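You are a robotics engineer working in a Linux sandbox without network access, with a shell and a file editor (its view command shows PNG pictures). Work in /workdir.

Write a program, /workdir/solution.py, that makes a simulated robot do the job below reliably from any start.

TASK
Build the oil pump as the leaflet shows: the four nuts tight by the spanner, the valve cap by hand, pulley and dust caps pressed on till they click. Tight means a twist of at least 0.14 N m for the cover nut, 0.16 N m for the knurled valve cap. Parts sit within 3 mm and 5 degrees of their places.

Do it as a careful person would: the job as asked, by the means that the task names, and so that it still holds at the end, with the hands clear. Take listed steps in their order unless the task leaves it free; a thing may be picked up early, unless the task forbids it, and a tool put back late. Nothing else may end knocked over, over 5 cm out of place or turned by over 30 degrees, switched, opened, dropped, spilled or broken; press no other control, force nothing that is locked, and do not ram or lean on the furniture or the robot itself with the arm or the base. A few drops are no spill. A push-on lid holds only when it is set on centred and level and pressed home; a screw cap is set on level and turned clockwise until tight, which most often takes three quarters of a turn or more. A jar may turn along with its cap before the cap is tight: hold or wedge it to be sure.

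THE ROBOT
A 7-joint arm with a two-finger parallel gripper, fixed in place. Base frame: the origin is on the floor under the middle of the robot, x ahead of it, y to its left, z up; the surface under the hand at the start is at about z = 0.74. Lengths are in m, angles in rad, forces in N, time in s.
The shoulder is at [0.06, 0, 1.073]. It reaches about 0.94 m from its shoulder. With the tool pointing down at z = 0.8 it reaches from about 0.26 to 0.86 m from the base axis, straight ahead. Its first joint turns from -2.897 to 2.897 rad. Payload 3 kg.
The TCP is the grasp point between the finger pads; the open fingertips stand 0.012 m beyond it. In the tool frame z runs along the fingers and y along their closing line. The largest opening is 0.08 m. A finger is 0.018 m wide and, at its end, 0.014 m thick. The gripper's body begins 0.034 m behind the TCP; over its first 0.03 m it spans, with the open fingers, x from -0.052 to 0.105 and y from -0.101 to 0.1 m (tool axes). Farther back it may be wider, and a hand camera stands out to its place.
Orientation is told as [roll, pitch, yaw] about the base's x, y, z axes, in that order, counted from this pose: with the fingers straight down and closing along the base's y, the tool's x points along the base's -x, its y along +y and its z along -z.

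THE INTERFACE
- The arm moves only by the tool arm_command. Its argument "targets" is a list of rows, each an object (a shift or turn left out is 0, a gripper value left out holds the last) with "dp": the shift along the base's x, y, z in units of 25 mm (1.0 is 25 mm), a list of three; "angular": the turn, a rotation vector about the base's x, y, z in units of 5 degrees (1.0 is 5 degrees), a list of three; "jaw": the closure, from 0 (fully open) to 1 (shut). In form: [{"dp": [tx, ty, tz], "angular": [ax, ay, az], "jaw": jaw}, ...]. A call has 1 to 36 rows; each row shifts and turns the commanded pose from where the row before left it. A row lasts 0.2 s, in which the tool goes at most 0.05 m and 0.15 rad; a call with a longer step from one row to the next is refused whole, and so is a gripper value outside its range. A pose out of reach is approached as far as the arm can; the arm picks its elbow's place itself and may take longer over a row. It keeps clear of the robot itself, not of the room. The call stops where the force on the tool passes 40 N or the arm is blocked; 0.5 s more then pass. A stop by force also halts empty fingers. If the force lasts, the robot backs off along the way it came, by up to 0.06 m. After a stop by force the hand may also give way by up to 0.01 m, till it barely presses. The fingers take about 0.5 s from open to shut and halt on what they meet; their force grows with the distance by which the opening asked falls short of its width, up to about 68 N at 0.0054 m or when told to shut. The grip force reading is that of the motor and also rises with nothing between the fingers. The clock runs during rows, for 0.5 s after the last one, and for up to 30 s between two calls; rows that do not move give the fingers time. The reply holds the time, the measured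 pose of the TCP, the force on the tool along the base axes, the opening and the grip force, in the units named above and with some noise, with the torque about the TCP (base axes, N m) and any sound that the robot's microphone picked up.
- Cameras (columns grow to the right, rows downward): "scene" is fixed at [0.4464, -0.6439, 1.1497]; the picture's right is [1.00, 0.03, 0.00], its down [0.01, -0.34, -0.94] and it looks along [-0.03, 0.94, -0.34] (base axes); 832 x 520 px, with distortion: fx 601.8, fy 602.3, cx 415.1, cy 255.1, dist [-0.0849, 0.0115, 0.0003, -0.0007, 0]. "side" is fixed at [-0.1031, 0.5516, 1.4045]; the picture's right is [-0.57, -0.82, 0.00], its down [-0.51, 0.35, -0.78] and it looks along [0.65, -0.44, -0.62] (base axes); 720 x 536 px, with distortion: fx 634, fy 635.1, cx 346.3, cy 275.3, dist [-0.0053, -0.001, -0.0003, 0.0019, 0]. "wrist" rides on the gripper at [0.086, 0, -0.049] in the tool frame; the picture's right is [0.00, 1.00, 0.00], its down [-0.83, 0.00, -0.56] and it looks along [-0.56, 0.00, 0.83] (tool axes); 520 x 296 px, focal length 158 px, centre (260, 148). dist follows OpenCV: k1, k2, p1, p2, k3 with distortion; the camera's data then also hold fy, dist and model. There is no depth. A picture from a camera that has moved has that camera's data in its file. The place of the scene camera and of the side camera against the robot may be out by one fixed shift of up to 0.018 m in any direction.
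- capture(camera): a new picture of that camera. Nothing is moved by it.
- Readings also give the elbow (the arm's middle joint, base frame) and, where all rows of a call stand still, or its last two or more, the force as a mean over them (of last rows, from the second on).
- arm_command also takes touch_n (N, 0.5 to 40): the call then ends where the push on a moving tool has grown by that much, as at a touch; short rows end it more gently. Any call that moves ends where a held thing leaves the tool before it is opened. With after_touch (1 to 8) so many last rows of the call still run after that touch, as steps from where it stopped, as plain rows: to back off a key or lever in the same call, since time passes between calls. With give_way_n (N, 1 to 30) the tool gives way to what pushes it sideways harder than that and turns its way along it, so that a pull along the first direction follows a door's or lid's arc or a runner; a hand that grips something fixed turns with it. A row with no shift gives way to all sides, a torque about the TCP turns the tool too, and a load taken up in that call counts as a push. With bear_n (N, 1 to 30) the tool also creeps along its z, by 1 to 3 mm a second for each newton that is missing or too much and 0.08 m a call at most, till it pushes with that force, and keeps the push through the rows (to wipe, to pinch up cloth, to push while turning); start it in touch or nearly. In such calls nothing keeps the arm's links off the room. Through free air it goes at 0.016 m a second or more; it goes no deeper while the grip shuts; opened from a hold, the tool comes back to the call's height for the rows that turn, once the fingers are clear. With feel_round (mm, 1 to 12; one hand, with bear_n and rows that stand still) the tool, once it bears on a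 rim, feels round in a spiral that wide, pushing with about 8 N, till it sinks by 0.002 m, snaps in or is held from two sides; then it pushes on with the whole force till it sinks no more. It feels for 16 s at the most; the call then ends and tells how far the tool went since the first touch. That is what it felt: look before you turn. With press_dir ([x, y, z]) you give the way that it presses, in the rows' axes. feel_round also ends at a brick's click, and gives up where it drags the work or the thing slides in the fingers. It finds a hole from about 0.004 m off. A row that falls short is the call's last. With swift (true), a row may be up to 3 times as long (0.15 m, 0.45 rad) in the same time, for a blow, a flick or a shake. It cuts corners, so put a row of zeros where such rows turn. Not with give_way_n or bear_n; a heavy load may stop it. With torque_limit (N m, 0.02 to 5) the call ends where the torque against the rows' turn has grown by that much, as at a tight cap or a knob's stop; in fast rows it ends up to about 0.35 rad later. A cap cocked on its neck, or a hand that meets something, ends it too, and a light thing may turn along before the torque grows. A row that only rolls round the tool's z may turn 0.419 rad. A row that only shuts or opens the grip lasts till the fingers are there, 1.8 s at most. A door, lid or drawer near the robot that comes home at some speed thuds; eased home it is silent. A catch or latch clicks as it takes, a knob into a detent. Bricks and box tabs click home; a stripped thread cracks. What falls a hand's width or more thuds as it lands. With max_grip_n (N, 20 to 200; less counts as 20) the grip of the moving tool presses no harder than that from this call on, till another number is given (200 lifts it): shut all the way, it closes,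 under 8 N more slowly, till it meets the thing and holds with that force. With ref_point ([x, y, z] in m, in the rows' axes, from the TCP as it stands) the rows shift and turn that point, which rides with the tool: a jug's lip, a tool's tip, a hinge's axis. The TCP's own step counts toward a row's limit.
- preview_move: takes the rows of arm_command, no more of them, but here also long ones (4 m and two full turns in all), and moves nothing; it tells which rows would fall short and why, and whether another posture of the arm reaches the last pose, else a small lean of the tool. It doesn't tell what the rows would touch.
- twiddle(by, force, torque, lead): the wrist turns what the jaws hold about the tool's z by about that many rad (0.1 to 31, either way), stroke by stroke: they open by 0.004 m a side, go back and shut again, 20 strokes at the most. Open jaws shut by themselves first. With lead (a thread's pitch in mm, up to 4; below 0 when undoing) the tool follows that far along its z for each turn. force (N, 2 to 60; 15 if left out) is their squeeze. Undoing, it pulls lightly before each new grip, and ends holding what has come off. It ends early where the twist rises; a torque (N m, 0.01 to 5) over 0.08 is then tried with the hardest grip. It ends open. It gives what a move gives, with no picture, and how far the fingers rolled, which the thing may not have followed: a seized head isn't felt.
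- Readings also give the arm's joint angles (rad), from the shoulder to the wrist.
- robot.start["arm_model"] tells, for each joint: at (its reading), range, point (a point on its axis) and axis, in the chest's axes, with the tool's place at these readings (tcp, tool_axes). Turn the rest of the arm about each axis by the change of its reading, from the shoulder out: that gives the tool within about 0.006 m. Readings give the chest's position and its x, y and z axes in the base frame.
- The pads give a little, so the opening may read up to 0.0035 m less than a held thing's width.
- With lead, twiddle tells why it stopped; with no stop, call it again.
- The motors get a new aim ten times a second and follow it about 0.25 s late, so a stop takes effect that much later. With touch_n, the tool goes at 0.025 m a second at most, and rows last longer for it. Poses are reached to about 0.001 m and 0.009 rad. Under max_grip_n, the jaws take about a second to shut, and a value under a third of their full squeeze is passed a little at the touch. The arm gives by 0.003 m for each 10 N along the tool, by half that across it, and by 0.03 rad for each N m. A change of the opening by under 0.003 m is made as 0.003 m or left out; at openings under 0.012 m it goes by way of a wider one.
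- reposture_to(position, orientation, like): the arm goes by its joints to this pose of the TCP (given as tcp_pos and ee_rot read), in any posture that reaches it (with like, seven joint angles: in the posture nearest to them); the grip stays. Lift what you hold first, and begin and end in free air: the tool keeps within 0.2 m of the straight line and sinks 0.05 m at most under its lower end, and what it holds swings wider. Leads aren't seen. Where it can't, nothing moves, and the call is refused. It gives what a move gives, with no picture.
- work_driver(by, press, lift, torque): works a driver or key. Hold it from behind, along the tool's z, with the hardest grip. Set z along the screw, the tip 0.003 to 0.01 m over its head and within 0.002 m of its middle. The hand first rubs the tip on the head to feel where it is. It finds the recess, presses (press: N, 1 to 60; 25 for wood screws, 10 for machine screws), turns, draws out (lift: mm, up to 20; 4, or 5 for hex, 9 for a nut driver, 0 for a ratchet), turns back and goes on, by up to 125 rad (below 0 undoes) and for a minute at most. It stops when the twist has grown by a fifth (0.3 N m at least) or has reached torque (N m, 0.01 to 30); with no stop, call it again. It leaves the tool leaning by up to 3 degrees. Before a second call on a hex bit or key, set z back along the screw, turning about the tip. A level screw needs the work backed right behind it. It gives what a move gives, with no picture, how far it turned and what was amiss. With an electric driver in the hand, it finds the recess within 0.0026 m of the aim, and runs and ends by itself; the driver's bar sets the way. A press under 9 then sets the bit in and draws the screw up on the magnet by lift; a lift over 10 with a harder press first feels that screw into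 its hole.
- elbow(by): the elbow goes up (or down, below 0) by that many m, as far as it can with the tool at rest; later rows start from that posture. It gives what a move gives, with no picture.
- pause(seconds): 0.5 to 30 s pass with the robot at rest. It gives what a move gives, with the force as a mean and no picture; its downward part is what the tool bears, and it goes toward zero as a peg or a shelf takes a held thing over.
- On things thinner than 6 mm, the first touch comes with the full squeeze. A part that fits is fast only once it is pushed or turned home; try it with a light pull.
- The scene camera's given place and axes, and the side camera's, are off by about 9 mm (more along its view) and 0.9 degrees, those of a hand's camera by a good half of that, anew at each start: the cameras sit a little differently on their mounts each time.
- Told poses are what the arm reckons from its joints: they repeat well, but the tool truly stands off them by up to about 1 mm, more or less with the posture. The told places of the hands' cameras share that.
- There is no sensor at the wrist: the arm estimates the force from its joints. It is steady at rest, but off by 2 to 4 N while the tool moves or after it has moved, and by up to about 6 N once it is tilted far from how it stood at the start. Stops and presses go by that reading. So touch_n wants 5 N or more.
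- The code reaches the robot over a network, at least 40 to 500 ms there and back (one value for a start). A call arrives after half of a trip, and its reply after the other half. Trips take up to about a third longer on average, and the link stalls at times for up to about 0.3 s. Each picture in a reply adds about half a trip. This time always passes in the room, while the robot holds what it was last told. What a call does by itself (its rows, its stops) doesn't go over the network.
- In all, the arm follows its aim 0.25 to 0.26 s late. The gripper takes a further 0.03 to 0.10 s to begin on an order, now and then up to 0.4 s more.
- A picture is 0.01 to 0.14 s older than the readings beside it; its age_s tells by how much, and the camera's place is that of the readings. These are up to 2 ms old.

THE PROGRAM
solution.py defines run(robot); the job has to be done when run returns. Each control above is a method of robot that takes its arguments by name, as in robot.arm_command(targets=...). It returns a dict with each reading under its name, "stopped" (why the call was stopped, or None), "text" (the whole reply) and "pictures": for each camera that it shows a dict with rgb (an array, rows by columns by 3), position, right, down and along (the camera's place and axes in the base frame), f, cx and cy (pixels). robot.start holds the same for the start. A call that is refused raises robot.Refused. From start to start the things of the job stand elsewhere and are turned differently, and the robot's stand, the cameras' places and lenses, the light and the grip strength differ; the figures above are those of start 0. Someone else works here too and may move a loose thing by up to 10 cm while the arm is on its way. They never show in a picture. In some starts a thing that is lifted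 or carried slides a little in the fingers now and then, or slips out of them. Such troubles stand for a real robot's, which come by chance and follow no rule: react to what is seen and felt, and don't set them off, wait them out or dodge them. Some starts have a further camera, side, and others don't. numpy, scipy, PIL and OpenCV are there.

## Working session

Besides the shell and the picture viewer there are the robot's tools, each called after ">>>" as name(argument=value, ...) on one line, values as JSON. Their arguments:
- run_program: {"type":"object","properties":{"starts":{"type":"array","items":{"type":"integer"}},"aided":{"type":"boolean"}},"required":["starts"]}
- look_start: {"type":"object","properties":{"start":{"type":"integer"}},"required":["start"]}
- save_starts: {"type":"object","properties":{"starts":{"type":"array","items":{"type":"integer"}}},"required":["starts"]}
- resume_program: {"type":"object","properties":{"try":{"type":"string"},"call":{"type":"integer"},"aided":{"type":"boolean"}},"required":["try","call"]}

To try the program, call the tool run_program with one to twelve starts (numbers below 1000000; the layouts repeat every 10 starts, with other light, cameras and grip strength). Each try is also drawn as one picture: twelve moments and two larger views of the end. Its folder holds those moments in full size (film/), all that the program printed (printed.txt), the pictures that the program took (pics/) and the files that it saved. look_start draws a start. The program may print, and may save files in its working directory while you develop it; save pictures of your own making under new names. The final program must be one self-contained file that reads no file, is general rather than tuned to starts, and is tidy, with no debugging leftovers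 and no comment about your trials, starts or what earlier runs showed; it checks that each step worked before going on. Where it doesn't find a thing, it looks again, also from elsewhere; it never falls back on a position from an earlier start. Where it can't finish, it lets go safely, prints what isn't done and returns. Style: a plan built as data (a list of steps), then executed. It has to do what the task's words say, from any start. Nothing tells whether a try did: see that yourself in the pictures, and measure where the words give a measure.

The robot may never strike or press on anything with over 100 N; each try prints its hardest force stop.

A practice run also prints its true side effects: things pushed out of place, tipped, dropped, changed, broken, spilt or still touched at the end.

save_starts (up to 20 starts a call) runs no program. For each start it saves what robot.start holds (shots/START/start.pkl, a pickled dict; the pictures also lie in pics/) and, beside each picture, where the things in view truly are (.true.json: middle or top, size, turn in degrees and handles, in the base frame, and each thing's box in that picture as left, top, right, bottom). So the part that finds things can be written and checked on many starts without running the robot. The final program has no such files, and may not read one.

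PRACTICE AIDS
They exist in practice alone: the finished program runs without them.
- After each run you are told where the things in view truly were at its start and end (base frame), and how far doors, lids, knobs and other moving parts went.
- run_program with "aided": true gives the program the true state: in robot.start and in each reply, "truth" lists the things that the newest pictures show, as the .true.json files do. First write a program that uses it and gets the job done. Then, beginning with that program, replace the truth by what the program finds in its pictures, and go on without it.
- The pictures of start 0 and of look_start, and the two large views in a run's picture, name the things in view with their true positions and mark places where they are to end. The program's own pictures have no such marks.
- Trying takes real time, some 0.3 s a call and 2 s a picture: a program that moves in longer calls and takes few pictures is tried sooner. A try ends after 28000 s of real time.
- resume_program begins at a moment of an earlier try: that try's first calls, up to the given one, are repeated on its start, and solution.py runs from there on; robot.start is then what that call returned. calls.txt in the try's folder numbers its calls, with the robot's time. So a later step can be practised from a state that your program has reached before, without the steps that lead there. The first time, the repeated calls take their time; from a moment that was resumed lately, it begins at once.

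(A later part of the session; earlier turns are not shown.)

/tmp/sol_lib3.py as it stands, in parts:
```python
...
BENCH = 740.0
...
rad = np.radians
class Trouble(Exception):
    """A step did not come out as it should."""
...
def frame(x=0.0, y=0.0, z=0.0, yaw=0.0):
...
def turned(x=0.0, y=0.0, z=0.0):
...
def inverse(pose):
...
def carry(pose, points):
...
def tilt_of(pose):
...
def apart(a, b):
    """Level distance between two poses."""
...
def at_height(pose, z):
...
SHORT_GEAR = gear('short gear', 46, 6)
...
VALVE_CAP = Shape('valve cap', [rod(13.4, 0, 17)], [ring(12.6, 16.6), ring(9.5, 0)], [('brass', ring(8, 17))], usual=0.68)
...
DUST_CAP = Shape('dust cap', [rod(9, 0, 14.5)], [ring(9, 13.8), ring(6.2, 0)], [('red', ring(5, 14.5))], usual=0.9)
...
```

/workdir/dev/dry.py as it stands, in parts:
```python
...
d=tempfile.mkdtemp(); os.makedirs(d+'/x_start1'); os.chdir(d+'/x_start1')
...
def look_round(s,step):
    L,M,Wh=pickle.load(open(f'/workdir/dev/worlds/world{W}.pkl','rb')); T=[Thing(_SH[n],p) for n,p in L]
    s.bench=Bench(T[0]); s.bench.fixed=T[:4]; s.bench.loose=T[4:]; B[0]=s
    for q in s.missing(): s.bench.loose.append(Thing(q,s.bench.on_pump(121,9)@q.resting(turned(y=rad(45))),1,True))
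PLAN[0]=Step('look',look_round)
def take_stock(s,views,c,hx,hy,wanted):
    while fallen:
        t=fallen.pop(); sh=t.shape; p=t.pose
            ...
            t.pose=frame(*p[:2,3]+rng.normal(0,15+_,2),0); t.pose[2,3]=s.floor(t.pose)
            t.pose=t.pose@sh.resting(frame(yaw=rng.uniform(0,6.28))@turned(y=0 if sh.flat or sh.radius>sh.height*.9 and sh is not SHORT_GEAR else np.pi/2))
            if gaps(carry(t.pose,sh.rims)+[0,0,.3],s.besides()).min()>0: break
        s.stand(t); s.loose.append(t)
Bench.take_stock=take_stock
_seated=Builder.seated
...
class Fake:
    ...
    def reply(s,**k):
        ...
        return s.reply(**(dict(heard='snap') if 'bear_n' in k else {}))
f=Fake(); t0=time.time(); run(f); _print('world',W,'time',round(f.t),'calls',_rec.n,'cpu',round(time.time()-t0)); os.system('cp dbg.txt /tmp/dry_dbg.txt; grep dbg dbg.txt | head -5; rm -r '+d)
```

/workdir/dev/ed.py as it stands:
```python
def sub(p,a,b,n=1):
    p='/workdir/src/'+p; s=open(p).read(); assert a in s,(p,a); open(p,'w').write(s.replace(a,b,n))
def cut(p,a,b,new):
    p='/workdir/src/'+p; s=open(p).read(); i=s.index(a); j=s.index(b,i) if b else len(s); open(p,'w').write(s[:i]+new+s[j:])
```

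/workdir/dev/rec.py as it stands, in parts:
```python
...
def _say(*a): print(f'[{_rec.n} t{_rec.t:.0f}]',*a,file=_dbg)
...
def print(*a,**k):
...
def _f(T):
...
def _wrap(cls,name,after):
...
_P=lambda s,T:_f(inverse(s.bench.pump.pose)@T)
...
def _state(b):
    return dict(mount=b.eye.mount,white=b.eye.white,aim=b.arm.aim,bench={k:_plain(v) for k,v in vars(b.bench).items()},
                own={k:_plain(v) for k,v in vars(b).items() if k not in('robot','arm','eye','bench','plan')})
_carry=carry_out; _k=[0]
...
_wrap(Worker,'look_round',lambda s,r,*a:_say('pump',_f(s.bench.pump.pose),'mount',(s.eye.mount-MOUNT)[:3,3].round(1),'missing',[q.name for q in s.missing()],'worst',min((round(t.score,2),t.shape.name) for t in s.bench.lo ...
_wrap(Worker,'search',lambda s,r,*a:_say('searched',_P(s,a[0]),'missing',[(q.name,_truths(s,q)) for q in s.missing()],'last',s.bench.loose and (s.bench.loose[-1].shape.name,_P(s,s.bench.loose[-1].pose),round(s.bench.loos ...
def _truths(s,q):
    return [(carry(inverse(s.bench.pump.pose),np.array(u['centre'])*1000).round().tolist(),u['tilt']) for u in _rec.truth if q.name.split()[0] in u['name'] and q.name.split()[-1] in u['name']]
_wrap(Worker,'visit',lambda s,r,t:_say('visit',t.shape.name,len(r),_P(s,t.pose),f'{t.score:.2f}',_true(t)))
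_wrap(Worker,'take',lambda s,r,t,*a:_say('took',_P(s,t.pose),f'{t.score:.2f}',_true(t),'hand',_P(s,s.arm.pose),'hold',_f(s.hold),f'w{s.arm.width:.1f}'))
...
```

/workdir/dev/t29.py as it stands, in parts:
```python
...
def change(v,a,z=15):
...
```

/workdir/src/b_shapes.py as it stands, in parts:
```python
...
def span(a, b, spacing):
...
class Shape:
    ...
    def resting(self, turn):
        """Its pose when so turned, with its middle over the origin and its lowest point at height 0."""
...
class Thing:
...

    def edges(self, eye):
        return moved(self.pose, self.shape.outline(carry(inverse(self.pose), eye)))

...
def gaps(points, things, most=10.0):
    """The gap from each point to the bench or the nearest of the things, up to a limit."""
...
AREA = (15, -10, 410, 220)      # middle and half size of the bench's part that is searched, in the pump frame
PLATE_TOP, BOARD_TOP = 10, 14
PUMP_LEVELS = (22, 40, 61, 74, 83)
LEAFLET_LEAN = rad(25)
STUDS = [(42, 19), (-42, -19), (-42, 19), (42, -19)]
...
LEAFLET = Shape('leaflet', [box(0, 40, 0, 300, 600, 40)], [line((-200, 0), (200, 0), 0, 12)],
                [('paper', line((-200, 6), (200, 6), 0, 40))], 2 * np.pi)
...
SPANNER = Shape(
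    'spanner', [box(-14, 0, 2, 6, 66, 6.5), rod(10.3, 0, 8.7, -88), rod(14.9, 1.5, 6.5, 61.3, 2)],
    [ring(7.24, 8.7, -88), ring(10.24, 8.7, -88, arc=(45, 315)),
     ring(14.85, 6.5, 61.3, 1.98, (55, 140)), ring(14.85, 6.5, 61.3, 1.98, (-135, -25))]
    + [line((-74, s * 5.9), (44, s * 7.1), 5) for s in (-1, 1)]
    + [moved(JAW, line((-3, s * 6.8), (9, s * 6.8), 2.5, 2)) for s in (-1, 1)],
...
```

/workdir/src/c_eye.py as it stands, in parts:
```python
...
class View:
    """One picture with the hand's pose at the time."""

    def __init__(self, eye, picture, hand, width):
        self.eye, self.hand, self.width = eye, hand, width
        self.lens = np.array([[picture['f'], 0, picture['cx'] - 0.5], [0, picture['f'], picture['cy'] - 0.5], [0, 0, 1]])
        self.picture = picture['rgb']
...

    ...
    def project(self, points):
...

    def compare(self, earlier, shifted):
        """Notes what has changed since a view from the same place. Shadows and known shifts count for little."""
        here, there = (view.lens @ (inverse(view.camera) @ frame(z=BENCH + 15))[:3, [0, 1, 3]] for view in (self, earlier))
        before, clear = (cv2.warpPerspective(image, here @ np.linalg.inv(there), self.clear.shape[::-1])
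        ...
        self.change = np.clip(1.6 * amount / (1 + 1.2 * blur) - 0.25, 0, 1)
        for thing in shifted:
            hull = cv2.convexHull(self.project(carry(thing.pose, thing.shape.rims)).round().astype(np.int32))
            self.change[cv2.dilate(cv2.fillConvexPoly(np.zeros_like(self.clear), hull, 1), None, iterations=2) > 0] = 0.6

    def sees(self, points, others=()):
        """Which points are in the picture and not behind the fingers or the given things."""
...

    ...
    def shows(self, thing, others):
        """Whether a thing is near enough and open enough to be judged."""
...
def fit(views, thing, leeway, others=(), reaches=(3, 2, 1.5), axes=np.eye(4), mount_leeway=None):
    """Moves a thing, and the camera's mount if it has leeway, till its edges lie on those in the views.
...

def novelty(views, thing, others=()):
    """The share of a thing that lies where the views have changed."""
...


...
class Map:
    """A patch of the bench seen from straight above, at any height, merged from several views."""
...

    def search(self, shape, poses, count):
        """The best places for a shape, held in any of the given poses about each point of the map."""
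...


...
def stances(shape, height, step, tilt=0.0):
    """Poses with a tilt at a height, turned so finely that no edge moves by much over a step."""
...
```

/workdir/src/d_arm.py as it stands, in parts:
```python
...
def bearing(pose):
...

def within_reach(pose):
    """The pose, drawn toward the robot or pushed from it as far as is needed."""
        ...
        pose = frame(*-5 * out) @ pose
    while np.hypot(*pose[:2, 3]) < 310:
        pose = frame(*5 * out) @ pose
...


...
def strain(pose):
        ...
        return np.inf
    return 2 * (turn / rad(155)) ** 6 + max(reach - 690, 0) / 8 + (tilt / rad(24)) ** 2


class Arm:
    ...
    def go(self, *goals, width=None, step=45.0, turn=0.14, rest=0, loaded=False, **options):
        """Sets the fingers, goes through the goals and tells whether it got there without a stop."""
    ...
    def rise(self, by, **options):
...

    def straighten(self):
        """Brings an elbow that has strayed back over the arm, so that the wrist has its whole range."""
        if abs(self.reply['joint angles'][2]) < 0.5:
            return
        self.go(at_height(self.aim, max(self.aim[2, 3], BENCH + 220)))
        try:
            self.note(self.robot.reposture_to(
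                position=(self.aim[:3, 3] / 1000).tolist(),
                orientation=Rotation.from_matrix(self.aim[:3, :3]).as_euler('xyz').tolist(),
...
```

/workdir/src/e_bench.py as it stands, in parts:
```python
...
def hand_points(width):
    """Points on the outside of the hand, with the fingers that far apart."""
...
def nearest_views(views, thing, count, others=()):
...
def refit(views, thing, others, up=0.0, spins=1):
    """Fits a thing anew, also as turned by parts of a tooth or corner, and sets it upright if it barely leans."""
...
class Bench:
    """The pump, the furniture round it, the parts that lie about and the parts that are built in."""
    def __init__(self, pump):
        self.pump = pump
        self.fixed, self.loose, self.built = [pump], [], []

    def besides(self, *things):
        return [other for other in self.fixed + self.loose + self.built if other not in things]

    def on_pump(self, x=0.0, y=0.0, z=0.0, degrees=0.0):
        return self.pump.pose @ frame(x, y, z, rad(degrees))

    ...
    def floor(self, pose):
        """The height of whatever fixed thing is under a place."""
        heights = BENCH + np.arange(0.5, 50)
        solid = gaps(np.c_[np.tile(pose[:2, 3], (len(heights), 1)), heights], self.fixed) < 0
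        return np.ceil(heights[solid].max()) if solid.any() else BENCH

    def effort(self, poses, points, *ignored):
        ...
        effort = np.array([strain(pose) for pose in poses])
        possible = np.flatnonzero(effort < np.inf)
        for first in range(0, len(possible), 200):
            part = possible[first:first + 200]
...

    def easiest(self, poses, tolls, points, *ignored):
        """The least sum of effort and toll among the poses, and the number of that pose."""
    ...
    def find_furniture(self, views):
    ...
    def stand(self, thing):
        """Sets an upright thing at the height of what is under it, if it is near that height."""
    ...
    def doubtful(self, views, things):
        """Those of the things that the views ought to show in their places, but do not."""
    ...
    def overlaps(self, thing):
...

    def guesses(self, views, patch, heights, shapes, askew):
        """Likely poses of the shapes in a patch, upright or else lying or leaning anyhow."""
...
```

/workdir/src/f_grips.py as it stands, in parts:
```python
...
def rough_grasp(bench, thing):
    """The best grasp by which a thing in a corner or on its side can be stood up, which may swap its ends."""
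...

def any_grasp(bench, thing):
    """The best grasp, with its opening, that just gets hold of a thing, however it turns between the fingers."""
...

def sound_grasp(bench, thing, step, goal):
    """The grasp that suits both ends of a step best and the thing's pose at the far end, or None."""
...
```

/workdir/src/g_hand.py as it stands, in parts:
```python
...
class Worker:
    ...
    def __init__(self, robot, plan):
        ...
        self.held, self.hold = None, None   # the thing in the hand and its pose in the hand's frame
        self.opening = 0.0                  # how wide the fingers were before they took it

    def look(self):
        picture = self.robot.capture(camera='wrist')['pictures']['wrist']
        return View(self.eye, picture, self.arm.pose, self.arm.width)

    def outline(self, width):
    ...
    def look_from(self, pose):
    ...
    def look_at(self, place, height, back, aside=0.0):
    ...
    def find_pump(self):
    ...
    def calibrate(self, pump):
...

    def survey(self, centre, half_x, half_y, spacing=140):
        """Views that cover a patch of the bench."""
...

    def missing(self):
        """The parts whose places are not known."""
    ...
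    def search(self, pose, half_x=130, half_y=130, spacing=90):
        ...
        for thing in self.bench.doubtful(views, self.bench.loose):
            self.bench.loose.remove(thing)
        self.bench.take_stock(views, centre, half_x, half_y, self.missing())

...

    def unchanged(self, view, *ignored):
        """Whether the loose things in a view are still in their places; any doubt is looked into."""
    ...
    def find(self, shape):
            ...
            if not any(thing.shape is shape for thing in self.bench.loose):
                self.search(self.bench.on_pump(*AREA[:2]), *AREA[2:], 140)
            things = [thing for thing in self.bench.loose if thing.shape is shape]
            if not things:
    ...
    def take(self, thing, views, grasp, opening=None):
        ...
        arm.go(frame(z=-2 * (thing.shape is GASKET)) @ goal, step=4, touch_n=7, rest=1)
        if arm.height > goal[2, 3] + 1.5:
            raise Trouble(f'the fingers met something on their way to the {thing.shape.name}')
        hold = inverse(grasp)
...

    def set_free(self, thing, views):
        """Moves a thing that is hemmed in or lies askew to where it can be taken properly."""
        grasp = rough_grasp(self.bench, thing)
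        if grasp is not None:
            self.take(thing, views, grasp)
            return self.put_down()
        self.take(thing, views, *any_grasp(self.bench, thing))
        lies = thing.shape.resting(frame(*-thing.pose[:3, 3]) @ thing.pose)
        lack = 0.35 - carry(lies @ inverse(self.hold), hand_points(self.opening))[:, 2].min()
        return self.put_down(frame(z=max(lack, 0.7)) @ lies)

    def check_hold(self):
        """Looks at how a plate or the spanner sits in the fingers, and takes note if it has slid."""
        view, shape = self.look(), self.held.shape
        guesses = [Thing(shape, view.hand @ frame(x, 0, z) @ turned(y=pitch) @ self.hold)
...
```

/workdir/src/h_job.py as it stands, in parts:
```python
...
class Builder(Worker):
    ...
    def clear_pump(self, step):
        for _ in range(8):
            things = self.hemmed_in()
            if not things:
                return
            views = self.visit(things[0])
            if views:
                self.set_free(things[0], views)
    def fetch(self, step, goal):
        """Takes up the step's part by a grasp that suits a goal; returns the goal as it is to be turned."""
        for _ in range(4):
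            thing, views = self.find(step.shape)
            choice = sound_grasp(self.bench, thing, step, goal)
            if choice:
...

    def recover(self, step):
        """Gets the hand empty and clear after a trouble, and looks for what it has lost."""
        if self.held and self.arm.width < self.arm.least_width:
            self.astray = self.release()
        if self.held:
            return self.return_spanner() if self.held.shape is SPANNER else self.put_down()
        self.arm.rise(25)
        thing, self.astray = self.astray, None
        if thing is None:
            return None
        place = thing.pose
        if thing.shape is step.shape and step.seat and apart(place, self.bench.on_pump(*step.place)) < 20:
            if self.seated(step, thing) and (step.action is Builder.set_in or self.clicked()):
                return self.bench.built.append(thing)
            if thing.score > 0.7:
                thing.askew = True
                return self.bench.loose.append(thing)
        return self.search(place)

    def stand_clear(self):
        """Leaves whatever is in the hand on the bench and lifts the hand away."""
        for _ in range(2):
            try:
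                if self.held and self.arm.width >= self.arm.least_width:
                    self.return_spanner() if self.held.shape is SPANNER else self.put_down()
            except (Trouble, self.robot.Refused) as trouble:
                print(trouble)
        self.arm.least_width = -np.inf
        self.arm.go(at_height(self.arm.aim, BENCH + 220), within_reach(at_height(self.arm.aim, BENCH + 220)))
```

```bash
cd /workdir; python3 - <<'E'
import sys; sys.path.insert(0,'dev')
from ed import *
# ---- shapes
sub('b_shapes.py','''PUMP_LEVELS = (22, 40, 61, 74, 83)
''','''PUMP_LEVELS = (22, 32, 40, 47, 53, 61, 74, 82, 104)
''')
sub('b_shapes.py','''    def edges(self, eye):
        return moved''','''    def same(self, other):
        return self.shape is other.shape and np.linalg.norm(self.middle - other.middle) < 2

    def edges(self, eye):
        return moved''')
# ---- eye
sub('c_eye.py','''    """One picture with the hand's pose at the time."""

    def __init__(self, eye, picture, hand, width):
        self.eye, self.hand, self.width = eye, hand, width
''','''    """One picture, with the hand's pose and the known things at the time."""

    def __init__(self, eye, picture, hand, width, things=()):
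        self.eye, self.hand, self.width, self.things = eye, hand, width, things
''')
sub('c_eye.py','''    def compare(self, earlier, shifted):
        """Notes what has changed since a view from the same place. Shadows and known shifts count for little."""
''','''    def compare(self, earlier):
        """Notes what has changed since a view from the same place. Where known things came or went, that stays open."""
''')
cut('c_eye.py','''        for thing in shifted:
''','''    def sees(''','''        for thing in self.things + earlier.things:
            if not (any(map(thing.same, self.things)) and any(map(thing.same, earlier.things))):
                hull = cv2.convexHull(self.project(carry(thing.pose, thing.shape.rims)).round().astype(np.int32))
                self.change[cv2.dilate(cv2.fillConvexPoly(np.zeros_like(self.clear), hull, 1), None, iterations=2) > 0] = 0.6
        return self

''')
sub('c_eye.py','''def novelty(views''','''def evidence(views, thing, others):
    """A fitted thing's score, weighted by how much of it shows."""
    return thing.score * np.sqrt(sum(len(view.edges(thing, others)[0]) for view in views))


def novelty(views''')
# ---- arm
sub('d_arm.py','''max(reach - 690, 0) / 8 +''','''max(reach - 690, 0) / 8 + max(220 - reach, 0) / 25 +''')
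sub('d_arm.py','''    def straighten(self):
        """Brings an elbow that has strayed back over the arm, so that the wrist has its whole range."""
        if abs(self.reply['joint angles'][2]) < 0.5:
            return
        self.go(at_height(self.aim, max(self.aim[2, 3], BENCH + 220)))
''','''    def straighten(self):
        """Unfolds an arm that is stuck or whose elbow has strayed, so that the joints have their whole range."""
        if 'out of reach' in self.stopped:
            self.go(frame(*np.multiply(15, [np.cos(bearing(self.aim)), np.sin(bearing(self.aim))])) @ self.aim)
        elif abs(self.reply['joint angles'][2]) < 0.5:
            return
        self.go(within_reach(at_height(self.aim, max(self.aim[2, 3], BENCH + 220)), 420))
''')
sub('d_arm.py','def within_reach(pose):','def within_reach(pose, nearest=310):')
sub('d_arm.py','''    while np.hypot(*pose[:2, 3]) < 310:''','''    while np.hypot(*pose[:2, 3]) < nearest:''')
# ---- bench
sub('e_bench.py','''        self.fixed, self.loose, self.built = [pump], [], []
''','''        self.fixed, self.loose, self.built = [pump], [], []
        self.shunned = []           # poses of the hand in which a grasp has failed
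''')
sub('e_bench.py','''    def on_pump(self''','''    def snapshot(self):
        return [Thing(thing.shape, thing.pose.copy()) for thing in self.loose + self.built]

    def on_pump(self''')
sub('e_bench.py','''        """The height of whatever fixed thing is under a place."""
        heights = BENCH + np.arange(0.5, 50)
        solid = gaps(np.c_[np.tile(pose[:2, 3], (len(heights), 1)), heights], self.fixed) < 0
''','''        """The height of whatever fixed or built-in thing is under a place."""
        heights = BENCH + np.arange(0.5, 110)
        things = [thing for thing in self.fixed + self.built if thing.shape is not LEAFLET]
        solid = gaps(np.c_[np.tile(pose[:2, 3], (len(heights), 1)), heights], things) < 0
''')
sub('e_bench.py','''        possible = np.flatnonzero(effort < np.inf)
''','''        for failed in self.shunned:
            effort += 4 * (np.abs((np.array(poses) - failed)[:, :3] * [20, 20, 20, 1]).max((1, 2)) < 7)
        possible = np.flatnonzero(effort < np.inf)
''')
cut('e_bench.py','''    def guesses(self''',None,'''    def guesses(self, views, shapes, askew):
        """Likely poses of the shapes within sight of the views, best first: upright, or else lying anyhow."""
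        x, y, half_x, half_y = AREA
        patches = [(self.on_pump(x + a * half_x / 4, y + b * half_y / 2), half_x / 4, half_y / 2, (0, PLATE_TOP, BOARD_TOP))
                   for a in (-3, -1, 1, 3) for b in (-1, 1)] + [(self.on_pump(15, -10), 100, 70, PUMP_LEVELS)] * askew
        found = []
        for *patch, heights in patches:
            if min(apart(view.camera, patch[0]) for view in views) > 200:
                continue
            charts = {step: Map(views, *patch, step, 55 * step) for step in (1, 2, 3)}
            for shape in shapes:
                tilts = (0, 10, 22, 36) if shape.flat else (0, 25, 50, 70, 90, 110)[:6 - shape.even]
                for tilt in tilts if askew else [0]:
                    chart = charts[1 + shape.flat + (tilt > 0 and (shape.flat or shape.height > 45))]
                    for height in {*heights, BOARD_TOP + shape.perch}:
                        found += chart.search(shape, stances(shape, BENCH + height, chart.step, rad(tilt)), 6)
        return sorted((thing for thing in found if thing.score > 0.02), key=lambda thing: -thing.score)

    def take_stock(self, views, wanted):
        """Adds those of the wanted parts that plainly stand upright."""
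        wanted, found = list(wanted), []
        for thing in self.guesses(views, dict.fromkeys(wanted), False):
            if thing.score > 0.1 and sum(other.shape is thing.shape for other in found) < 3 * wanted.count(thing.shape) + 5:
                self.stand(thing)
                if not thing.askew and not self.overlaps(thing):
                    found.append(refit(nearest_views(views, thing, 5, [self.pump]), thing, self.besides()))
        for thing in sorted(found, key=lambda thing: -thing.score - 0.1 * np.log(thing.shape.radius)):
            if thing.shape in wanted and thing.score > 0.75 and not self.overlaps(thing):
                wanted.remove(thing.shape)
                self.stand(thing)
                self.loose.append(thing)

    def candidates(self, views, shape):
        """The places where the views have changed and show something like a missing part, best first."""
        ranks, others = {}, self.besides()
        for thing in self.guesses(views, [shape], True):
            self.stand(thing)
            if len(ranks) < 40 and not self.overlaps(thing):
                near = nearest_views(views, thing, 5, [self.pump])
                new = novelty(near, refit(near, thing, others), others)
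                ranks[thing] = evidence(near, thing, others) * new ** 2 * (new > 0.4 and not self.overlaps(thing))
        found = []
        for thing in sorted(ranks, key=ranks.get, reverse=True):
            if ranks[thing] and thing.score > 0.15 and all(apart(thing.pose, other.pose) > shape.radius for other in found):
                thing.askew = True
                found.append(thing)
        return found[:3]

    def reorient(self, views, thing):
        """Fits a small thing that may lie any way up; poses in which it rests level are favoured."""
        shape, others, middle, ranks = thing.shape, self.besides(thing), frame(*thing.middle), {}
        floor, reaches = self.floor(middle), (5, 4, 3, 2, 1.5)
        for tilt in range(0, 91 if shape.even else 181, 30):
            ways = 1 + round(12 * np.sin(rad(tilt)) * max(1, shape.height / 30))
            for way, spin in product(np.arange(ways) * 2 * np.pi / ways, {0, shape.period / 2}):
                turn = frame(yaw=way) @ turned(y=rad(tilt)) @ frame(yaw=spin)
                free = middle @ turn @ frame(z=-shape.height / 2)
                level = frame(*middle[:2, 3], floor) @ shape.resting(turn)
                on_floor = abs(level[2, 3] - free[2, 3]) < 7
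                options = [(free, (2, 2, 2, 0.2, 0.2, 0.2), 1.0),
                           (level, (2, 2, 0, 0, 0, 0.2), 1.35) if on_floor else (free, (2, 2, 2, 0, 0, 0.2), 1.15)]
                for pose, spread, favour in options[:1 if tilt % 90 else 2]:
                    guess = fit(views, Thing(shape, pose), spread, others, reaches)
                    ranks[guess] = favour * evidence(views, guess, others)
        best = max(ranks, key=ranks.get)
        thing.pose, thing.score = best.pose, best.score
''')
# ---- hand
sub('g_hand.py','''        self.opening = 0.0                  # how wide the fingers were before they took it
''','''        self.opening = 0.0                  # how wide the fingers were before they took it
        self.bench_views, self.pump_views = [], []      # kept to see later what has changed
''')
sub('g_hand.py','''        return View(self.eye, picture, self.arm.pose, self.arm.width)
''','''        return View(self.eye, picture, self.arm.pose, self.arm.width, self.bench.snapshot() if self.bench else [])
''')
cut('g_hand.py','''    def survey(self''','''    def missing(self''','''    def survey(self, pump):
        """Views that cover the bench."""
        x, y, half_x, half_y = AREA
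        columns = span(70 - half_x, half_x - 70, 140)
        return [self.look_from(pump.pose @ frame(x + a, y + b, 130, np.pi / 2))
                for k, b in enumerate(span(half_y - 40, 100 - half_y, 100)) for a in columns[::(-1) ** k]]

    def watch_pump(self):
        """Renews the views of the pump, as long as no part is astray."""
        if not self.missing():
            self.pump_views = [self.look_from(self.bench.on_pump(x, y + 86, 137, 90))
                               for x, y in ((-60, 45), (70, 45), (70, -60), (-60, -60))]

    def look_round(self, step):
        """Finds the pump, the furniture and the parts."""
        self.bench = None
        pump = self.find_pump()
        close = self.calibrate(pump)
        views = self.survey(pump)
        fit(close + nearest_views(views, pump, 4), pump, (5, 5, 0, 0, 0, 0.05), reaches=(4, 3, 2, 1.5, 1.5),
            mount_leeway=(6, 6, 6, 0.02, 0.02, 0.02))
        if pump.score < 0.6:
            raise Trouble('the camera could not be set on the pump')
        bench = Bench(pump)
        bench.find_furniture(views)
        self.bench = bench
        self.take_stock(views, close)

    def take_stock(self, views, more=()):
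        """Finds the missing parts in a survey by their looks alone, and keeps its views."""
        self.bench.take_stock([*views, *more], self.missing())
        self.seek([*views, *more])
        self.bench_views = views
        for view in views:
            view.things = self.bench.snapshot()

''')
cut('g_hand.py','''    def search(self''','''    def unchanged(self''','''    def seek(self, views):
        """Takes a close look wherever the views may show a missing part."""
        for shape in self.missing():
            for thing in self.bench.candidates(views, shape):
                self.bench.loose.append(thing)
                if self.inspect(thing):
                    break

    def search(self, place=None):
        """Looks for what has changed round a place, or all over the bench; tells whether every part is found."""
        earlier = self.pump_views + self.bench_views
        if place is not None:
            nearest = sorted(earlier, key=lambda view: apart(view.hand @ frame(-50), place))[:9]
            earlier = [view for view in earlier if view in nearest]
        views = [self.look_from(view.hand).compare(view) for view in earlier]
        for thing in self.bench.doubtful(views, self.bench.loose):
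            self.inspect(thing)
        self.seek(views)
        return not self.missing()

    def inspect(self, thing):
        """Fits a loose thing to fresh close views and returns them. If it is not in them, it counts as missing."""
        height, place = thing.top + max(45, 2 * thing.shape.radius - 50), frame(*thing.middle)
        spots = [(50, 45), (50, -45), (70, 0)] if thing.askew else [(70, 0)]
        views = [self.look_at(place, height, *spot) for spot in spots]
        if thing.askew and not thing.shape.flat:
            self.bench.reorient(views, thing)
        else:
            refit(views, thing, self.bench.besides(thing), spins=4)
        if thing.score < (0.42 if thing.askew else 0.55):
            self.bench.loose.remove(thing)
            return []
        self.bench.stand(thing)
        return views

    def visit(self, thing):
        """Fresh views of a loose thing; none, after a search for it, if it has left its place."""
        views = self.inspect(thing)
        if not views:
            print(f'the {thing.shape.name} has left its place')
            self.search(thing.pose) or self.search()
        return views

''')
sub('g_hand.py','''                self.search(self.bench.on_pump(*AREA[:2]), *AREA[2:], 140)
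''','''                self.take_stock(self.survey(self.bench.pump))
''')
sub('g_hand.py','''        if arm.height > goal[2, 3] + 1.5:
            raise Trouble''','''        self.bench.shunned.append(goal)
        if arm.height > goal[2, 3] + 1.5:
            raise Trouble''')
sub('g_hand.py','''        self.bench.loose.remove(thing)
        self.held, self.hold''','''        self.bench.shunned.clear()
        self.bench.loose.remove(thing)
        self.held, self.hold''')
cut('g_hand.py','''    def set_free(self''','''    def check_hold(self''','''    def set_free(self, thing, views):
        """Moves a thing that is hemmed in or lies askew to where it can be taken properly. One on its head is laid down."""
        topple = rad(75) * (tilt_of(thing.pose) > rad(125))
        grasp = None if topple else rough_grasp(self.bench, thing)
        if grasp is not None:
            self.take(thing, views, grasp)
            return self.put_down()
        self.take(thing, views, *any_grasp(self.bench, thing, topple))
        hand = frame(*-self.arm.pose[:3, 3]) @ self.arm.pose @ turned(y=topple)
        lies = thing.shape.resting(hand @ frame(*-self.hold[:3, 3]) @ self.hold)
        lack = 0.35 - carry(lies @ inverse(self.hold), hand_points(self.opening))[:, 2].min()
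        return self.put_down(frame(z=max(lack, 0.7)) @ lies)

''')
# ---- grips
cut('f_grips.py','def any_grasp(','def sound_grasp(','''def any_grasp(bench, thing, topple):
    """The best grasp, with its opening, that just gets hold of a thing and lets the hand pitch on by an angle."""
    shape, options, skin = thing.shape, {}, carry(thing.pose, thing.shape.skin)
    spots = [(0, 0, z) for z in {2.5, shape.height - 2.5, min(shape.height / 2, 23)}]
    turns = [frame(yaw=yaw) for yaw in rad(np.arange(0, 360, 10))]
    if shape.flat:
        spots = [(k * shape.radius, 0, shape.height / 2 + z) for k in (0, -0.3, 0.3, -0.6, 0.6) for z in (0, 4, -4)]
        x, y, z = thing.pose[:3, 1]
        turns = [frame(yaw=np.arctan2(-x, y)) @ turned(x=k * np.arcsin(z)) @ frame(yaw=yaw)
                 for k in (0, 0.25, 0.5, 0.75, 1) for yaw in (0, np.pi)]
    pads = [(x, depth) for x in (0, -3.5, 3.5, -6.5, 6.5) for depth in (2.5, 5)]
    for spot, turn, tilt, (x, depth) in product(carry(thing.pose, spots), turns, span(rad(-55), rad(55) - topple, rad(10)), pads):
        hand = frame(*spot) @ turn @ turned(y=tilt) @ frame(x, 0, 12 - depth)
        points = carry(inverse(hand), skin)
        points = points[(abs(points[:, 0]) < 10) & (points[:, 2] > -13)]
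        pinched = points[(points[:, 2] > -10.5) & (points[:, 2] < 6), 1]
        if len(pinched) and np.ptp(points[:, 1]) < min(np.ptp(pinched) + 6, 72):
            across, slant = points[:, 1], np.arcsin(min(abs(hand[:3, 1] @ thing.pose[:3, 2]), 1))
            toll = ((x / 4.5) ** 2 + 3 / depth + 4 * np.sin(2 * slant) ** 2 + np.ptp(across) / 20
                    + np.linalg.norm(spot - thing.middle) / max(shape.radius / 3, 5))
            hand = hand @ frame(0, (across.min() + across.max()) / 2)
            options.setdefault(2 * np.ceil(np.ptp(across) / 2) + 4, []).append((hand, toll))
    choices = [(*bench.easiest(*zip(*group), hand_points(opening), thing), opening) for opening, group in options.items()]
    total, best, opening = min(choices, default=(np.inf, 0, 0))
    if total == np.inf:
        raise Trouble(f'there is no room to take the {shape.name}')
    return inverse(thing.pose) @ options[opening][best][0], opening


''')
# ---- job
sub('h_job.py','''        for _ in range(8):
            things = self.hemmed_in()
            if not things:
                return
''','''        for _ in range(8):
            things = self.hemmed_in()
            if not things:
                return
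            self.watch_pump()
''')
sub('h_job.py','''        for _ in range(4):
            thing, views = self.find(step.shape)
''','''        self.watch_pump()
        for _ in range(6):
            thing, views = self.find(step.shape)
''')
cut('h_job.py','''    def recover(self''','''    def stand_clear(self''','''    def recover(self, step):
        """Gets the hand empty and clear after a trouble, and looks for what it has lost."""
        if self.held and self.arm.width < self.arm.least_width:
            self.astray = self.release()
        if 'out of reach' in self.arm.stopped:
            self.arm.straighten()
        if self.held:
            self.return_spanner() if self.held.shape is SPANNER else self.put_down()
            return
        self.arm.rise(25)
        thing, self.astray = self.astray, None
        if thing and not self.account_for(thing, step):
            self.search()

    def account_for(self, thing, step):
        """Looks for a part near where it left the fingers, also in its seat; tells whether every part is found."""
        seat, place = self.bench.on_pump(*step.place), thing.pose
        self.search(place)
        if thing.shape is not step.shape or not step.seat:
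            return not self.missing()
        for found in self.bench.loose:
            if found.shape is thing.shape and apart(found.pose, seat) < 4 and tilt_of(found.pose) < 0.1:
                thing = found
        if thing in self.bench.loose or (thing.shape in self.missing() and apart(place, seat) < 25):
            seen = Thing(thing.shape, thing.pose)
            self.bench.loose = [other for other in self.bench.loose if other is not thing]
            if self.seated(step, seen) and (step.action is Builder.set_in or self.clicked()):
                self.bench.built.append(seen)
            elif max(seen.score, thing.score) > 0.6:
                seen.askew = True
                self.bench.loose.append(seen)
        return not self.missing()

''')
E
grep -n "search(\|survey(" src/*.py dev/rec.py
```

```text
src/c_eye.py:288:    def search(self, shape, poses, count):
src/e_bench.py:103:            thing = fit(views, chart.search(shape, poses, 1)[0], (5, 5, 0, 0, 0, 0.05))
src/e_bench.py:148:                        found += chart.search(shape, stances(shape, BENCH + height, chart.step, rad(tilt)), 6)
src/g_hand.py:62:        pump = Map([view], centre, half, half, step).search(PUMP, stances(PUMP, BENCH, step), 1)[0]
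src/g_hand.py:90:    def survey(self, pump):
src/g_hand.py:108:        views = self.survey(pump)
src/g_hand.py:141:    def search(self, place=None):
src/g_hand.py:173:            self.search(thing.pose) or self.search()
src/g_hand.py:185:                self.take_stock(self.survey(self.bench.pump))
src/h_job.py:328:            self.search()
src/h_job.py:333:        self.search(place)
```

```bash
cd /workdir; python3 - <<'E'
import sys; sys.path.insert(0,'dev')
from ed import *
cut('h_job.py','''    def account_for(self''','''    def stand_clear(self''','''    def account_for(self, thing, step):
        """Looks for a part near where it left the fingers, also in its seat; tells whether every part is found."""
        bench, seat = self.bench, self.bench.on_pump(*step.place)
        self.search(thing.pose)
        there = [found for found in bench.loose if found.shape is thing.shape and apart(found.pose, seat) < 4]
        if step.seat and thing.shape is step.shape and (there or thing.shape in self.missing() and apart(thing.pose, seat) < 25):
            thing = there[0] if there else thing
            home = self.seated(step, thing) and (step.action is Builder.set_in or self.clicked())
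            bench.loose = [other for other in bench.loose if other is not thing]
            thing.askew = not home
            if home or there or thing.score > 0.7:
                (bench.built if home else bench.loose).append(thing)
        return not self.missing()

''')
s=open('dev/rec.py').read()
s=s.replace("not in('robot','arm','eye','bench','plan')","not in('robot','arm','eye','bench','plan','bench_views','pump_views')")
s=s.replace("_say('searched',_P(s,a[0]),","_say('searched',a and _P(s,a[0]),")
s=s.replace("_wrap(Worker,'visit',lambda s,r,t:_say('visit',t.shape.name,len(r),","_wrap(Bench,'candidates',lambda s,r,v,sh:_say('candidates',sh.name,[(_f(inverse(s.pump.pose)@t.pose),round(t.score,2)) for t in r]))\n_wrap(Worker,'inspect',lambda s,r,t:_say('visit',t.shape.name,len(r or []),")
open('dev/rec.py','w').write(s)
s=open('dev/dry.py').read()
s=s.replace("s.bench.loose=T[4:]; B[0]=s\n","s.bench.loose=T[4:]; B[0]=s; s.bench_views=s.survey(T[0])\n")
s=s.replace("""def take_stock(s,views,c,hx,hy,wanted):
    while fallen:""","""View.compare=lambda s,e:s
Bench.reorient=lambda s,v,t:setattr(t,'score',1.0)
def candidates(s,views,shape):
    while fallen:""")
s=s.replace("s.stand(t); s.loose.append(t)\nBench.take_stock=take_stock","s.stand(t); return [t]\n    return []\nBench.candidates=candidates")
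s=s.replace("turned(y=0 if sh.flat or sh.radius>sh.height*.9 and sh is not SHORT_GEAR else np.pi/2)","turned(y=np.pi if sh in (VALVE_CAP,DUST_CAP) else 0 if sh.flat or sh.radius>sh.height*.9 and sh is not SHORT_GEAR else np.pi/2)")
open('dev/dry.py','w').write(s)
E
(python3 dev/dry.py 10 > /tmp/d1.txt 2>&1 &) ; python3 dev/dry.py 12 3 2>&1 | tail -40; cat /tmp/d1.txt
```

```text
[1582 t2003] dbg sight_nut AttributeError("'NoneType' object has no attribute 'pose'")
[1582 t2003] dbg fit_spanner TypeError("'NoneType' object is not subscriptable")
[1651 t2101] dbg sight_nut AttributeError("'NoneType' object has no attribute 'pose'")
[1651 t2101] dbg fit_spanner TypeError("'NoneType' object is not subscriptable")
[1720 t2196] dbg sight_nut AttributeError("'NoneType' object has no attribute 'pose'")
move parts out of the corners of the pump: the part has slipped out of the fingers
set in a bush: the part has slipped out of the fingers
set in a bush: the part has slipped out of the fingers
set in a dowel: the part has slipped out of the fingers
set in a dowel: the part has slipped out of the fingers
set on the chamber: the part has slipped out of the fingers
set in the long gear: the part has slipped out of the fingers
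set in the short gear: the part has slipped out of the fingers
lay on the gasket: the part has slipped out of the fingers
lay on the gasket: the fingers did not close well on the gasket
lay on the gasket: the fingers did not close well on the gasket
set on the cover: the part has slipped out of the fingers
run down a nut: the part has slipped out of the fingers
run down a nut: the part has slipped out of the fingers
run down a nut: the part has slipped out of the fingers
run down a nut: the part has slipped out of the fingers
tighten a nut: the part has slipped out of the fingers
tighten a nut: the part has slipped out of the fingers
tighten a nut: the part has slipped out of the fingers
tighten a nut: the part has slipped out of the fingers
put the spanner back: the part has slipped out of the fingers
set in the piston: the part has slipped out of the fingers
set in the spring: the part has slipped out of the fingers
screw on the valve cap: the part has slipped out of the fingers
set in the shaft seal: the part has slipped out of the fingers
press on the pulley: the part has slipped out of the fingers
press on a dust cap: the part has slipped out of the fingers
press on a dust cap: there is no good hold on the dust cap
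press on a dust cap: there is no good hold on the dust cap
press on a dust cap: there is no good hold on the dust cap
not done: press on a dust cap
world 12 time 3524 calls 2775 cpu 65
the pump is built
world 10 time 1471 calls 1059 cpu 5
```

```bash
cd /workdir; grep -n "== 26" -A200 /tmp/dry_dbg.txt | cut -c1-200 | grep -v "visit\|hold seen" | head -50
```

```text
463:[2381 t3042] == 26 press on a dust cap (22, -50.2) cpu 34 real 33
465-[2391 t3051] grasp (110.9,171.0,17.0|105.0|0.0,-22.0) -> (22.0,-50.2,46.0|90.0|-0.0,-22.0)
466-[2398 t3060] took (110.9,171.0,0.0|0.0) 1.00  hand (110.9,171.0,33.0|105.0|-0.0,-22.0) hold (-6.4,0.0,-15.8|-105.0|-21.3,-5.7) w17.5
467-[2399 t3065]    stop: the held thing left the tool   z117.0 [0, 0, 0] w0.0
468-[2399 t3065] PRINT press on a dust cap: the part has slipped out of the fingers
470-[2424 t3089] searched (63.1,51.9,100.0|-8.1) missing [] last ('dust cap', '(44.7,49.9,24.5|180.0|-180.0,2.1)', 1.0) cpu 34
472-[2438 t3102] grasp None
473-[2445 t3114] took (44.7,49.9,24.5|180.0|-180.0,2.1) 1.00  hand (45.1,52.2,44.6|-100.0|-0.0,-20.0) hold (0.9,0.0,-4.7|-98.7|158.2,24.2) w17.5
475-[2450 t3124] put down (83.1,137.3,13.2|71.3|103.8,15.9) hand (79.8,137.9,44.4|170.0|-0.0,55.0)
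477-[2456 t3131] grasp None
478-[2463 t3141] took (83.1,137.3,13.2|71.3|103.8,15.9) 1.00  hand (89.4,136.2,34.3|170.0|-0.0,5.0) hold (6.8,0.0,-4.5|-98.7|108.7,16.6) w17.5
480-[2468 t3147] put down (83.1,137.3,13.1|71.3|103.8,15.9) hand (89.4,136.2,42.8|170.0|-0.0,5.0)
482-[2474 t3153] grasp None
483-[2481 t3163] took (83.1,137.3,13.1|71.3|103.8,15.9) 1.00  hand (89.4,136.2,34.2|170.0|-0.0,5.0) hold (6.8,0.0,-4.5|-98.7|108.7,16.6) w17.5
485-[2486 t3169] put down (83.1,137.3,13.1|71.3|103.8,15.9) hand (89.4,136.2,42.8|170.0|-0.0,5.0)
487-[2492 t3175] grasp None
488-[2499 t3185] took (83.1,137.3,13.1|71.3|103.8,15.9) 1.00  hand (89.4,136.2,34.2|170.0|-0.0,5.0) hold (6.8,0.0,-4.5|-98.7|108.7,16.6) w17.5
490-[2504 t3192] put down (83.1,137.3,13.1|71.3|103.8,15.9) hand (89.4,136.2,42.8|170.0|-0.0,5.0)
492-[2510 t3198] grasp None
493-[2517 t3208] took (83.1,137.3,13.1|71.3|103.8,15.9) 1.00  hand (89.4,136.2,34.2|170.0|-0.0,5.0) hold (6.8,0.0,-4.5|-98.7|108.7,16.6) w17.5
495-[2522 t3214] put down (83.1,137.3,13.1|71.3|103.8,15.9) hand (89.4,136.2,42.8|170.0|-0.0,5.0)
497-[2528 t3220] grasp None
498-[2535 t3230] took (83.1,137.3,13.1|71.3|103.8,15.9) 1.00  hand (89.4,136.2,34.2|170.0|-0.0,5.0) hold (6.8,0.0,-4.5|-98.7|108.7,16.6) w17.5
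500-[2540 t3236] put down (83.1,137.3,13.1|71.3|103.8,15.9) hand (89.4,136.2,42.8|170.0|-0.0,5.0)
501-[2540 t3236] PRINT press on a dust cap: there is no good hold on the dust cap
503-[2555 t3251] grasp None
504-[2562 t3261] took (83.1,137.3,13.1|71.3|103.8,15.9) 1.00  hand (89.4,136.2,34.2|170.0|-0.0,5.0) hold (6.8,0.0,-4.5|-98.7|108.7,16.6) w17.5
506-[2567 t3268] put down (83.1,137.3,13.1|71.3|103.8,15.9) hand (89.4,136.2,42.8|170.0|-0.0,5.0)
508-[2573 t3274] grasp None
509-[2580 t3284] took (83.1,137.3,13.1|71.3|103.8,15.9) 1.00  hand (89.4,136.2,34.2|170.0|-0.0,5.0) hold (6.8,0.0,-4.5|-98.7|108.7,16.6) w17.5
511-[2585 t3290] put down (83.1,137.3,13.1|71.3|103.8,15.9) hand (89.4,136.2,42.8|170.0|-0.0,5.0)
513-[2591 t3296] grasp None
514-[2598 t3306] took (83.1,137.3,13.1|71.3|103.8,15.9) 1.00  hand (89.4,136.2,34.2|170.0|-0.0,5.0) hold (6.8,0.0,-4.5|-98.7|108.7,16.6) w17.5
516-[2603 t3312] put down (83.1,137.3,13.1|71.3|103.8,15.9) hand (89.4,136.2,42.8|170.0|-0.0,5.0)
518-[2609 t3319] grasp None
519-[2616 t3329] took (83.1,137.3,13.1|71.3|103.8,15.9) 1.00  hand (89.4,136.2,34.2|170.0|-0.0,5.0) hold (6.8,0.0,-4.5|-98.7|108.7,16.6) w17.5
521-[2621 t3335] put down (83.1,137.3,13.1|71.3|103.8,15.9) hand (89.4,136.2,42.8|170.0|-0.0,5.0)
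523-[2627 t3341] grasp None
524-[2634 t3351] took (83.1,137.3,13.1|71.3|103.8,15.9) 1.00  hand (89.4,136.2,34.2|170.0|-0.0,5.0) hold (6.8,0.0,-4.5|-98.7|108.7,16.6) w17.5
526-[2639 t3357] put down (83.1,137.3,13.1|71.3|103.8,15.9) hand (89.4,136.2,42.8|170.0|-0.0,5.0)
528-[2645 t3363] grasp None
529-[2652 t3373] took (83.1,137.3,13.1|71.3|103.8,15.9) 1.00  hand (89.4,136.2,34.2|170.0|-0.0,5.0) hold (6.8,0.0,-4.5|-98.7|108.7,16.6) w17.5
531-[2657 t3379] put down (83.1,137.3,13.1|71.3|103.8,15.9) hand (89.4,136.2,42.8|170.0|-0.0,5.0)
532-[2657 t3379] PRINT press on a dust cap: there is no good hold on the dust cap
534-[2672 t3394] grasp None
535-[2679 t3404] took (83.1,137.3,13.1|71.3|103.8,15.9) 1.00  hand (89.4,136.2,34.2|170.0|-0.0,5.0) hold (6.8,0.0,-4.5|-98.7|108.7,16.6) w17.5
537-[2684 t3411] put down (83.1,137.3,13.1|71.3|103.8,15.9) hand (89.4,136.2,42.8|170.0|-0.0,5.0)
539-[2690 t3417] grasp None
540-[2697 t3427] took (83.1,137.3,13.1|71.3|103.8,15.9) 1.00  hand (89.4,136.2,34.2|170.0|-0.0,5.0) hold (6.8,0.0,-4.5|-98.7|108.7,16.6) w17.5
542-[2702 t3433] put down (83.1,137.3,13.1|71.3|103.8,15.9) hand (89.4,136.2,42.8|170.0|-0.0,5.0)
```

```bash
cd /workdir; python3 - <<'E'
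s=open('dev/dry.py').read()
s=s.replace("Bench.reorient=lambda s,v,t:setattr(t,'score',1.0)\n","""def reorient(s,v,t):
    t.score=1.0
    if 1<tilt_of(t.pose)<2.1 and abs(t.pose[2,2])>.01: t.pose=frame(*t.middle[:2],s.floor(frame(*t.middle)),np.arctan2(*t.pose[1::-1,2]))@t.shape.resting(turned(y=np.pi/2))
Bench.reorient=reorient
""")
s=s.replace("cp dbg.txt /tmp/dry_dbg.txt; grep dbg dbg.txt | head -5;","cp dbg.txt /tmp/dry_dbg.txt; cp dbg.txt /tmp/dry_%d.txt; grep dbg dbg.txt | grep -v NoneType | head -5;").replace("rm -r '+d)","rm -r '%W+d)")
open('dev/dry.py','w').write(s)
E
for p in "17 4" "13 2" "14 5" "12 3" "10 1" "11 1" "15 1" "16 1" "18 1" "19 1"; do echo $p; done | xargs -P2 -L1 sh -c 'python3 dev/dry.py $0 $1 2>&1 | grep -v "slipped out" | uniq -c'
```

```text
      3 run down a nut: there is no room to take the nut
      1 not done: run down a nut
      1 world 13 time 1282 calls 1041 cpu 47
      3 set in a dowel: there is no room to take the dowel
      1 not done: set in a dowel
      1 world 14 time 348 calls 312 cpu 34
      3 set in a dowel: there is no good hold on the dowel
      1 not done: set in a dowel
      1 world 17 time 900 calls 779 cpu 92
      2 lay on the gasket: the fingers did not close well on the gasket
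      1 the pump is built
      1 world 12 time 3320 calls 2596 cpu 43
      3 set in a bush: there is no room to take the bush
      1 not done: set in a bush
      1 world 11 time 248 calls 224 cpu 27
      3 set in a dowel: there is no good hold on the dowel
      1 not done: set in a dowel
      1 world 10 time 913 calls 785 cpu 62
      3 lay on the gasket: the fingers did not close well on the gasket
      1 not done: lay on the gasket
      1 world 15 time 990 calls 822 cpu 17
      3 set in a dowel: there is no good hold on the dowel
      1 not done: set in a dowel
      1 world 16 time 870 calls 731 cpu 104
      3 run down a nut: there is no room to take the nut
      1 not done: run down a nut
      1 world 18 time 1715 calls 1367 cpu 105
      3 run down a nut: there is no room to take the nut
      1 not done: run down a nut
      1 world 19 time 1388 calls 1120 cpu 41
```

```bash
cd /workdir; for w in 13 14 11 18 19; do grep -B8 -m1 "no room" /tmp/dry_$w.txt | grep "searched\|put down" | cut -c1-160; done; for w in 17 10 16; do echo; grep -B100 -m1 "no good hold" /tmp/dry_$w.txt | grep "took\|put down" | tail -4| cut -c1-190; done; grep -B5 -m1 "did not close" /tmp/dry_15.txt | cut -c1-200
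```

```text
[996 t1241] searched (45.7,-19.9,96.0|57.4) missing [] last ('nut', '(50.1,-31.1,17.1|-44.5|0.0,90.0)', 1.0) cpu 18
[267 t308] searched (51.4,-45.7,56.0|-27.3) missing [] last ('dowel', '(1.6,-41.5,25.9|8.1|-0.0,90.0)', 1.0) cpu 4
[179 t203] searched (-11.1,-48.1,58.0|-10.5) missing [] last ('bush', '(3.0,-46.5,30.9|-115.8|-0.0,90.0)', 1.0) cpu 2
[1322 t1673] searched (73.5,9.8,102.0|9.3) missing [] last ('nut', '(76.5,-21.4,17.1|-173.6|0.0,90.0)', 1.0) cpu 77
[1075 t1345] searched (64.5,-44.5,96.0|51.5) missing [] last ('nut', '(61.3,-33.5,17.1|21.7|0.0,90.0)', 1.0) cpu 24

[521 t614] took (172.5,-85.0,4.6|-120.1|0.0,90.0) 1.00  hand (162.4,-102.5,30.0|64.9|-0.0,5.0) hold (20.8,-1.8,-7.7|174.5|-0.7,95.0) w7.5
[526 t620] put down (172.5,-85.0,4.6|-120.1|0.0,90.0) hand (162.4,-102.5,29.5|64.9|-0.0,5.0)
[539 t634] took (172.5,-85.0,4.6|-120.1|0.0,90.0) 1.00  hand (162.4,-102.5,30.0|64.9|-0.0,5.0) hold (20.8,-1.8,-7.7|174.5|-0.7,95.0) w7.5
[544 t640] put down (172.5,-85.0,4.6|-120.1|0.0,90.0) hand (162.4,-102.5,29.5|64.9|-0.0,5.0)

[527 t609] took (143.8,-44.8,4.6|-30.1|-0.0,90.0) 1.00  hand (161.3,-54.9,30.0|149.9|0.0,5.0) hold (20.9,-0.0,-7.7|180.0|-0.0,95.0) w7.5
[532 t615] put down (143.8,-44.8,4.6|-30.1|-0.0,90.0) hand (161.3,-54.9,29.5|149.9|0.0,5.0)
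[545 t631] took (143.8,-44.8,4.6|-30.1|-0.0,90.0) 1.00  hand (161.3,-54.9,30.0|149.9|0.0,5.0) hold (20.9,-0.0,-7.7|180.0|-0.0,95.0) w7.5
[550 t637] put down (143.8,-44.8,4.6|-30.1|-0.0,90.0) hand (161.3,-54.9,29.5|149.9|0.0,5.0)

[473 t562] took (45.7,-121.6,4.6|-15.3|0.0,90.0) 1.00  hand (65.2,-126.9,30.0|165.0|-0.0,5.0) hold (20.9,-0.1,-7.7|179.7|-0.0,95.0) w7.5
[478 t568] put down (45.7,-121.6,4.6|-15.3|0.0,90.0) hand (65.2,-126.9,29.5|165.0|-0.0,5.0)
[491 t583] took (45.7,-121.6,4.6|-15.3|0.0,90.0) 1.00  hand (65.2,-126.9,30.0|165.0|0.0,5.0) hold (20.9,-0.1,-7.7|179.7|-0.0,95.0) w7.5
[496 t589] put down (45.7,-121.6,4.6|-15.3|0.0,90.0) hand (65.2,-126.9,29.5|165.0|-0.0,5.0)
[768 t922] visit gasket 1 (-169.5,-19.2,14.0|137.5) 1.00 
[768 t922] searched (-125.6,-22.3,96.0|178.6) missing [] last ('gasket', '(-169.5,-19.2,14.0|137.5)', 1.0) cpu 17
[778 t933] visit gasket 1 (-169.5,-19.2,14.0|137.5) 1.00 
[778 t933] grasp (-169.5,-19.2,26.6|137.5) -> (0.0,0.0,77.1|180.0)
[785 t940] took (-169.5,-19.2,14.0|137.5) 1.00  hand (-169.5,-19.2,24.6|137.5) hold (0.0,0.0,-9.0|0.0) w68.0
[785 t940] PRINT lay on the gasket: the fingers did not close well on the gasket
```

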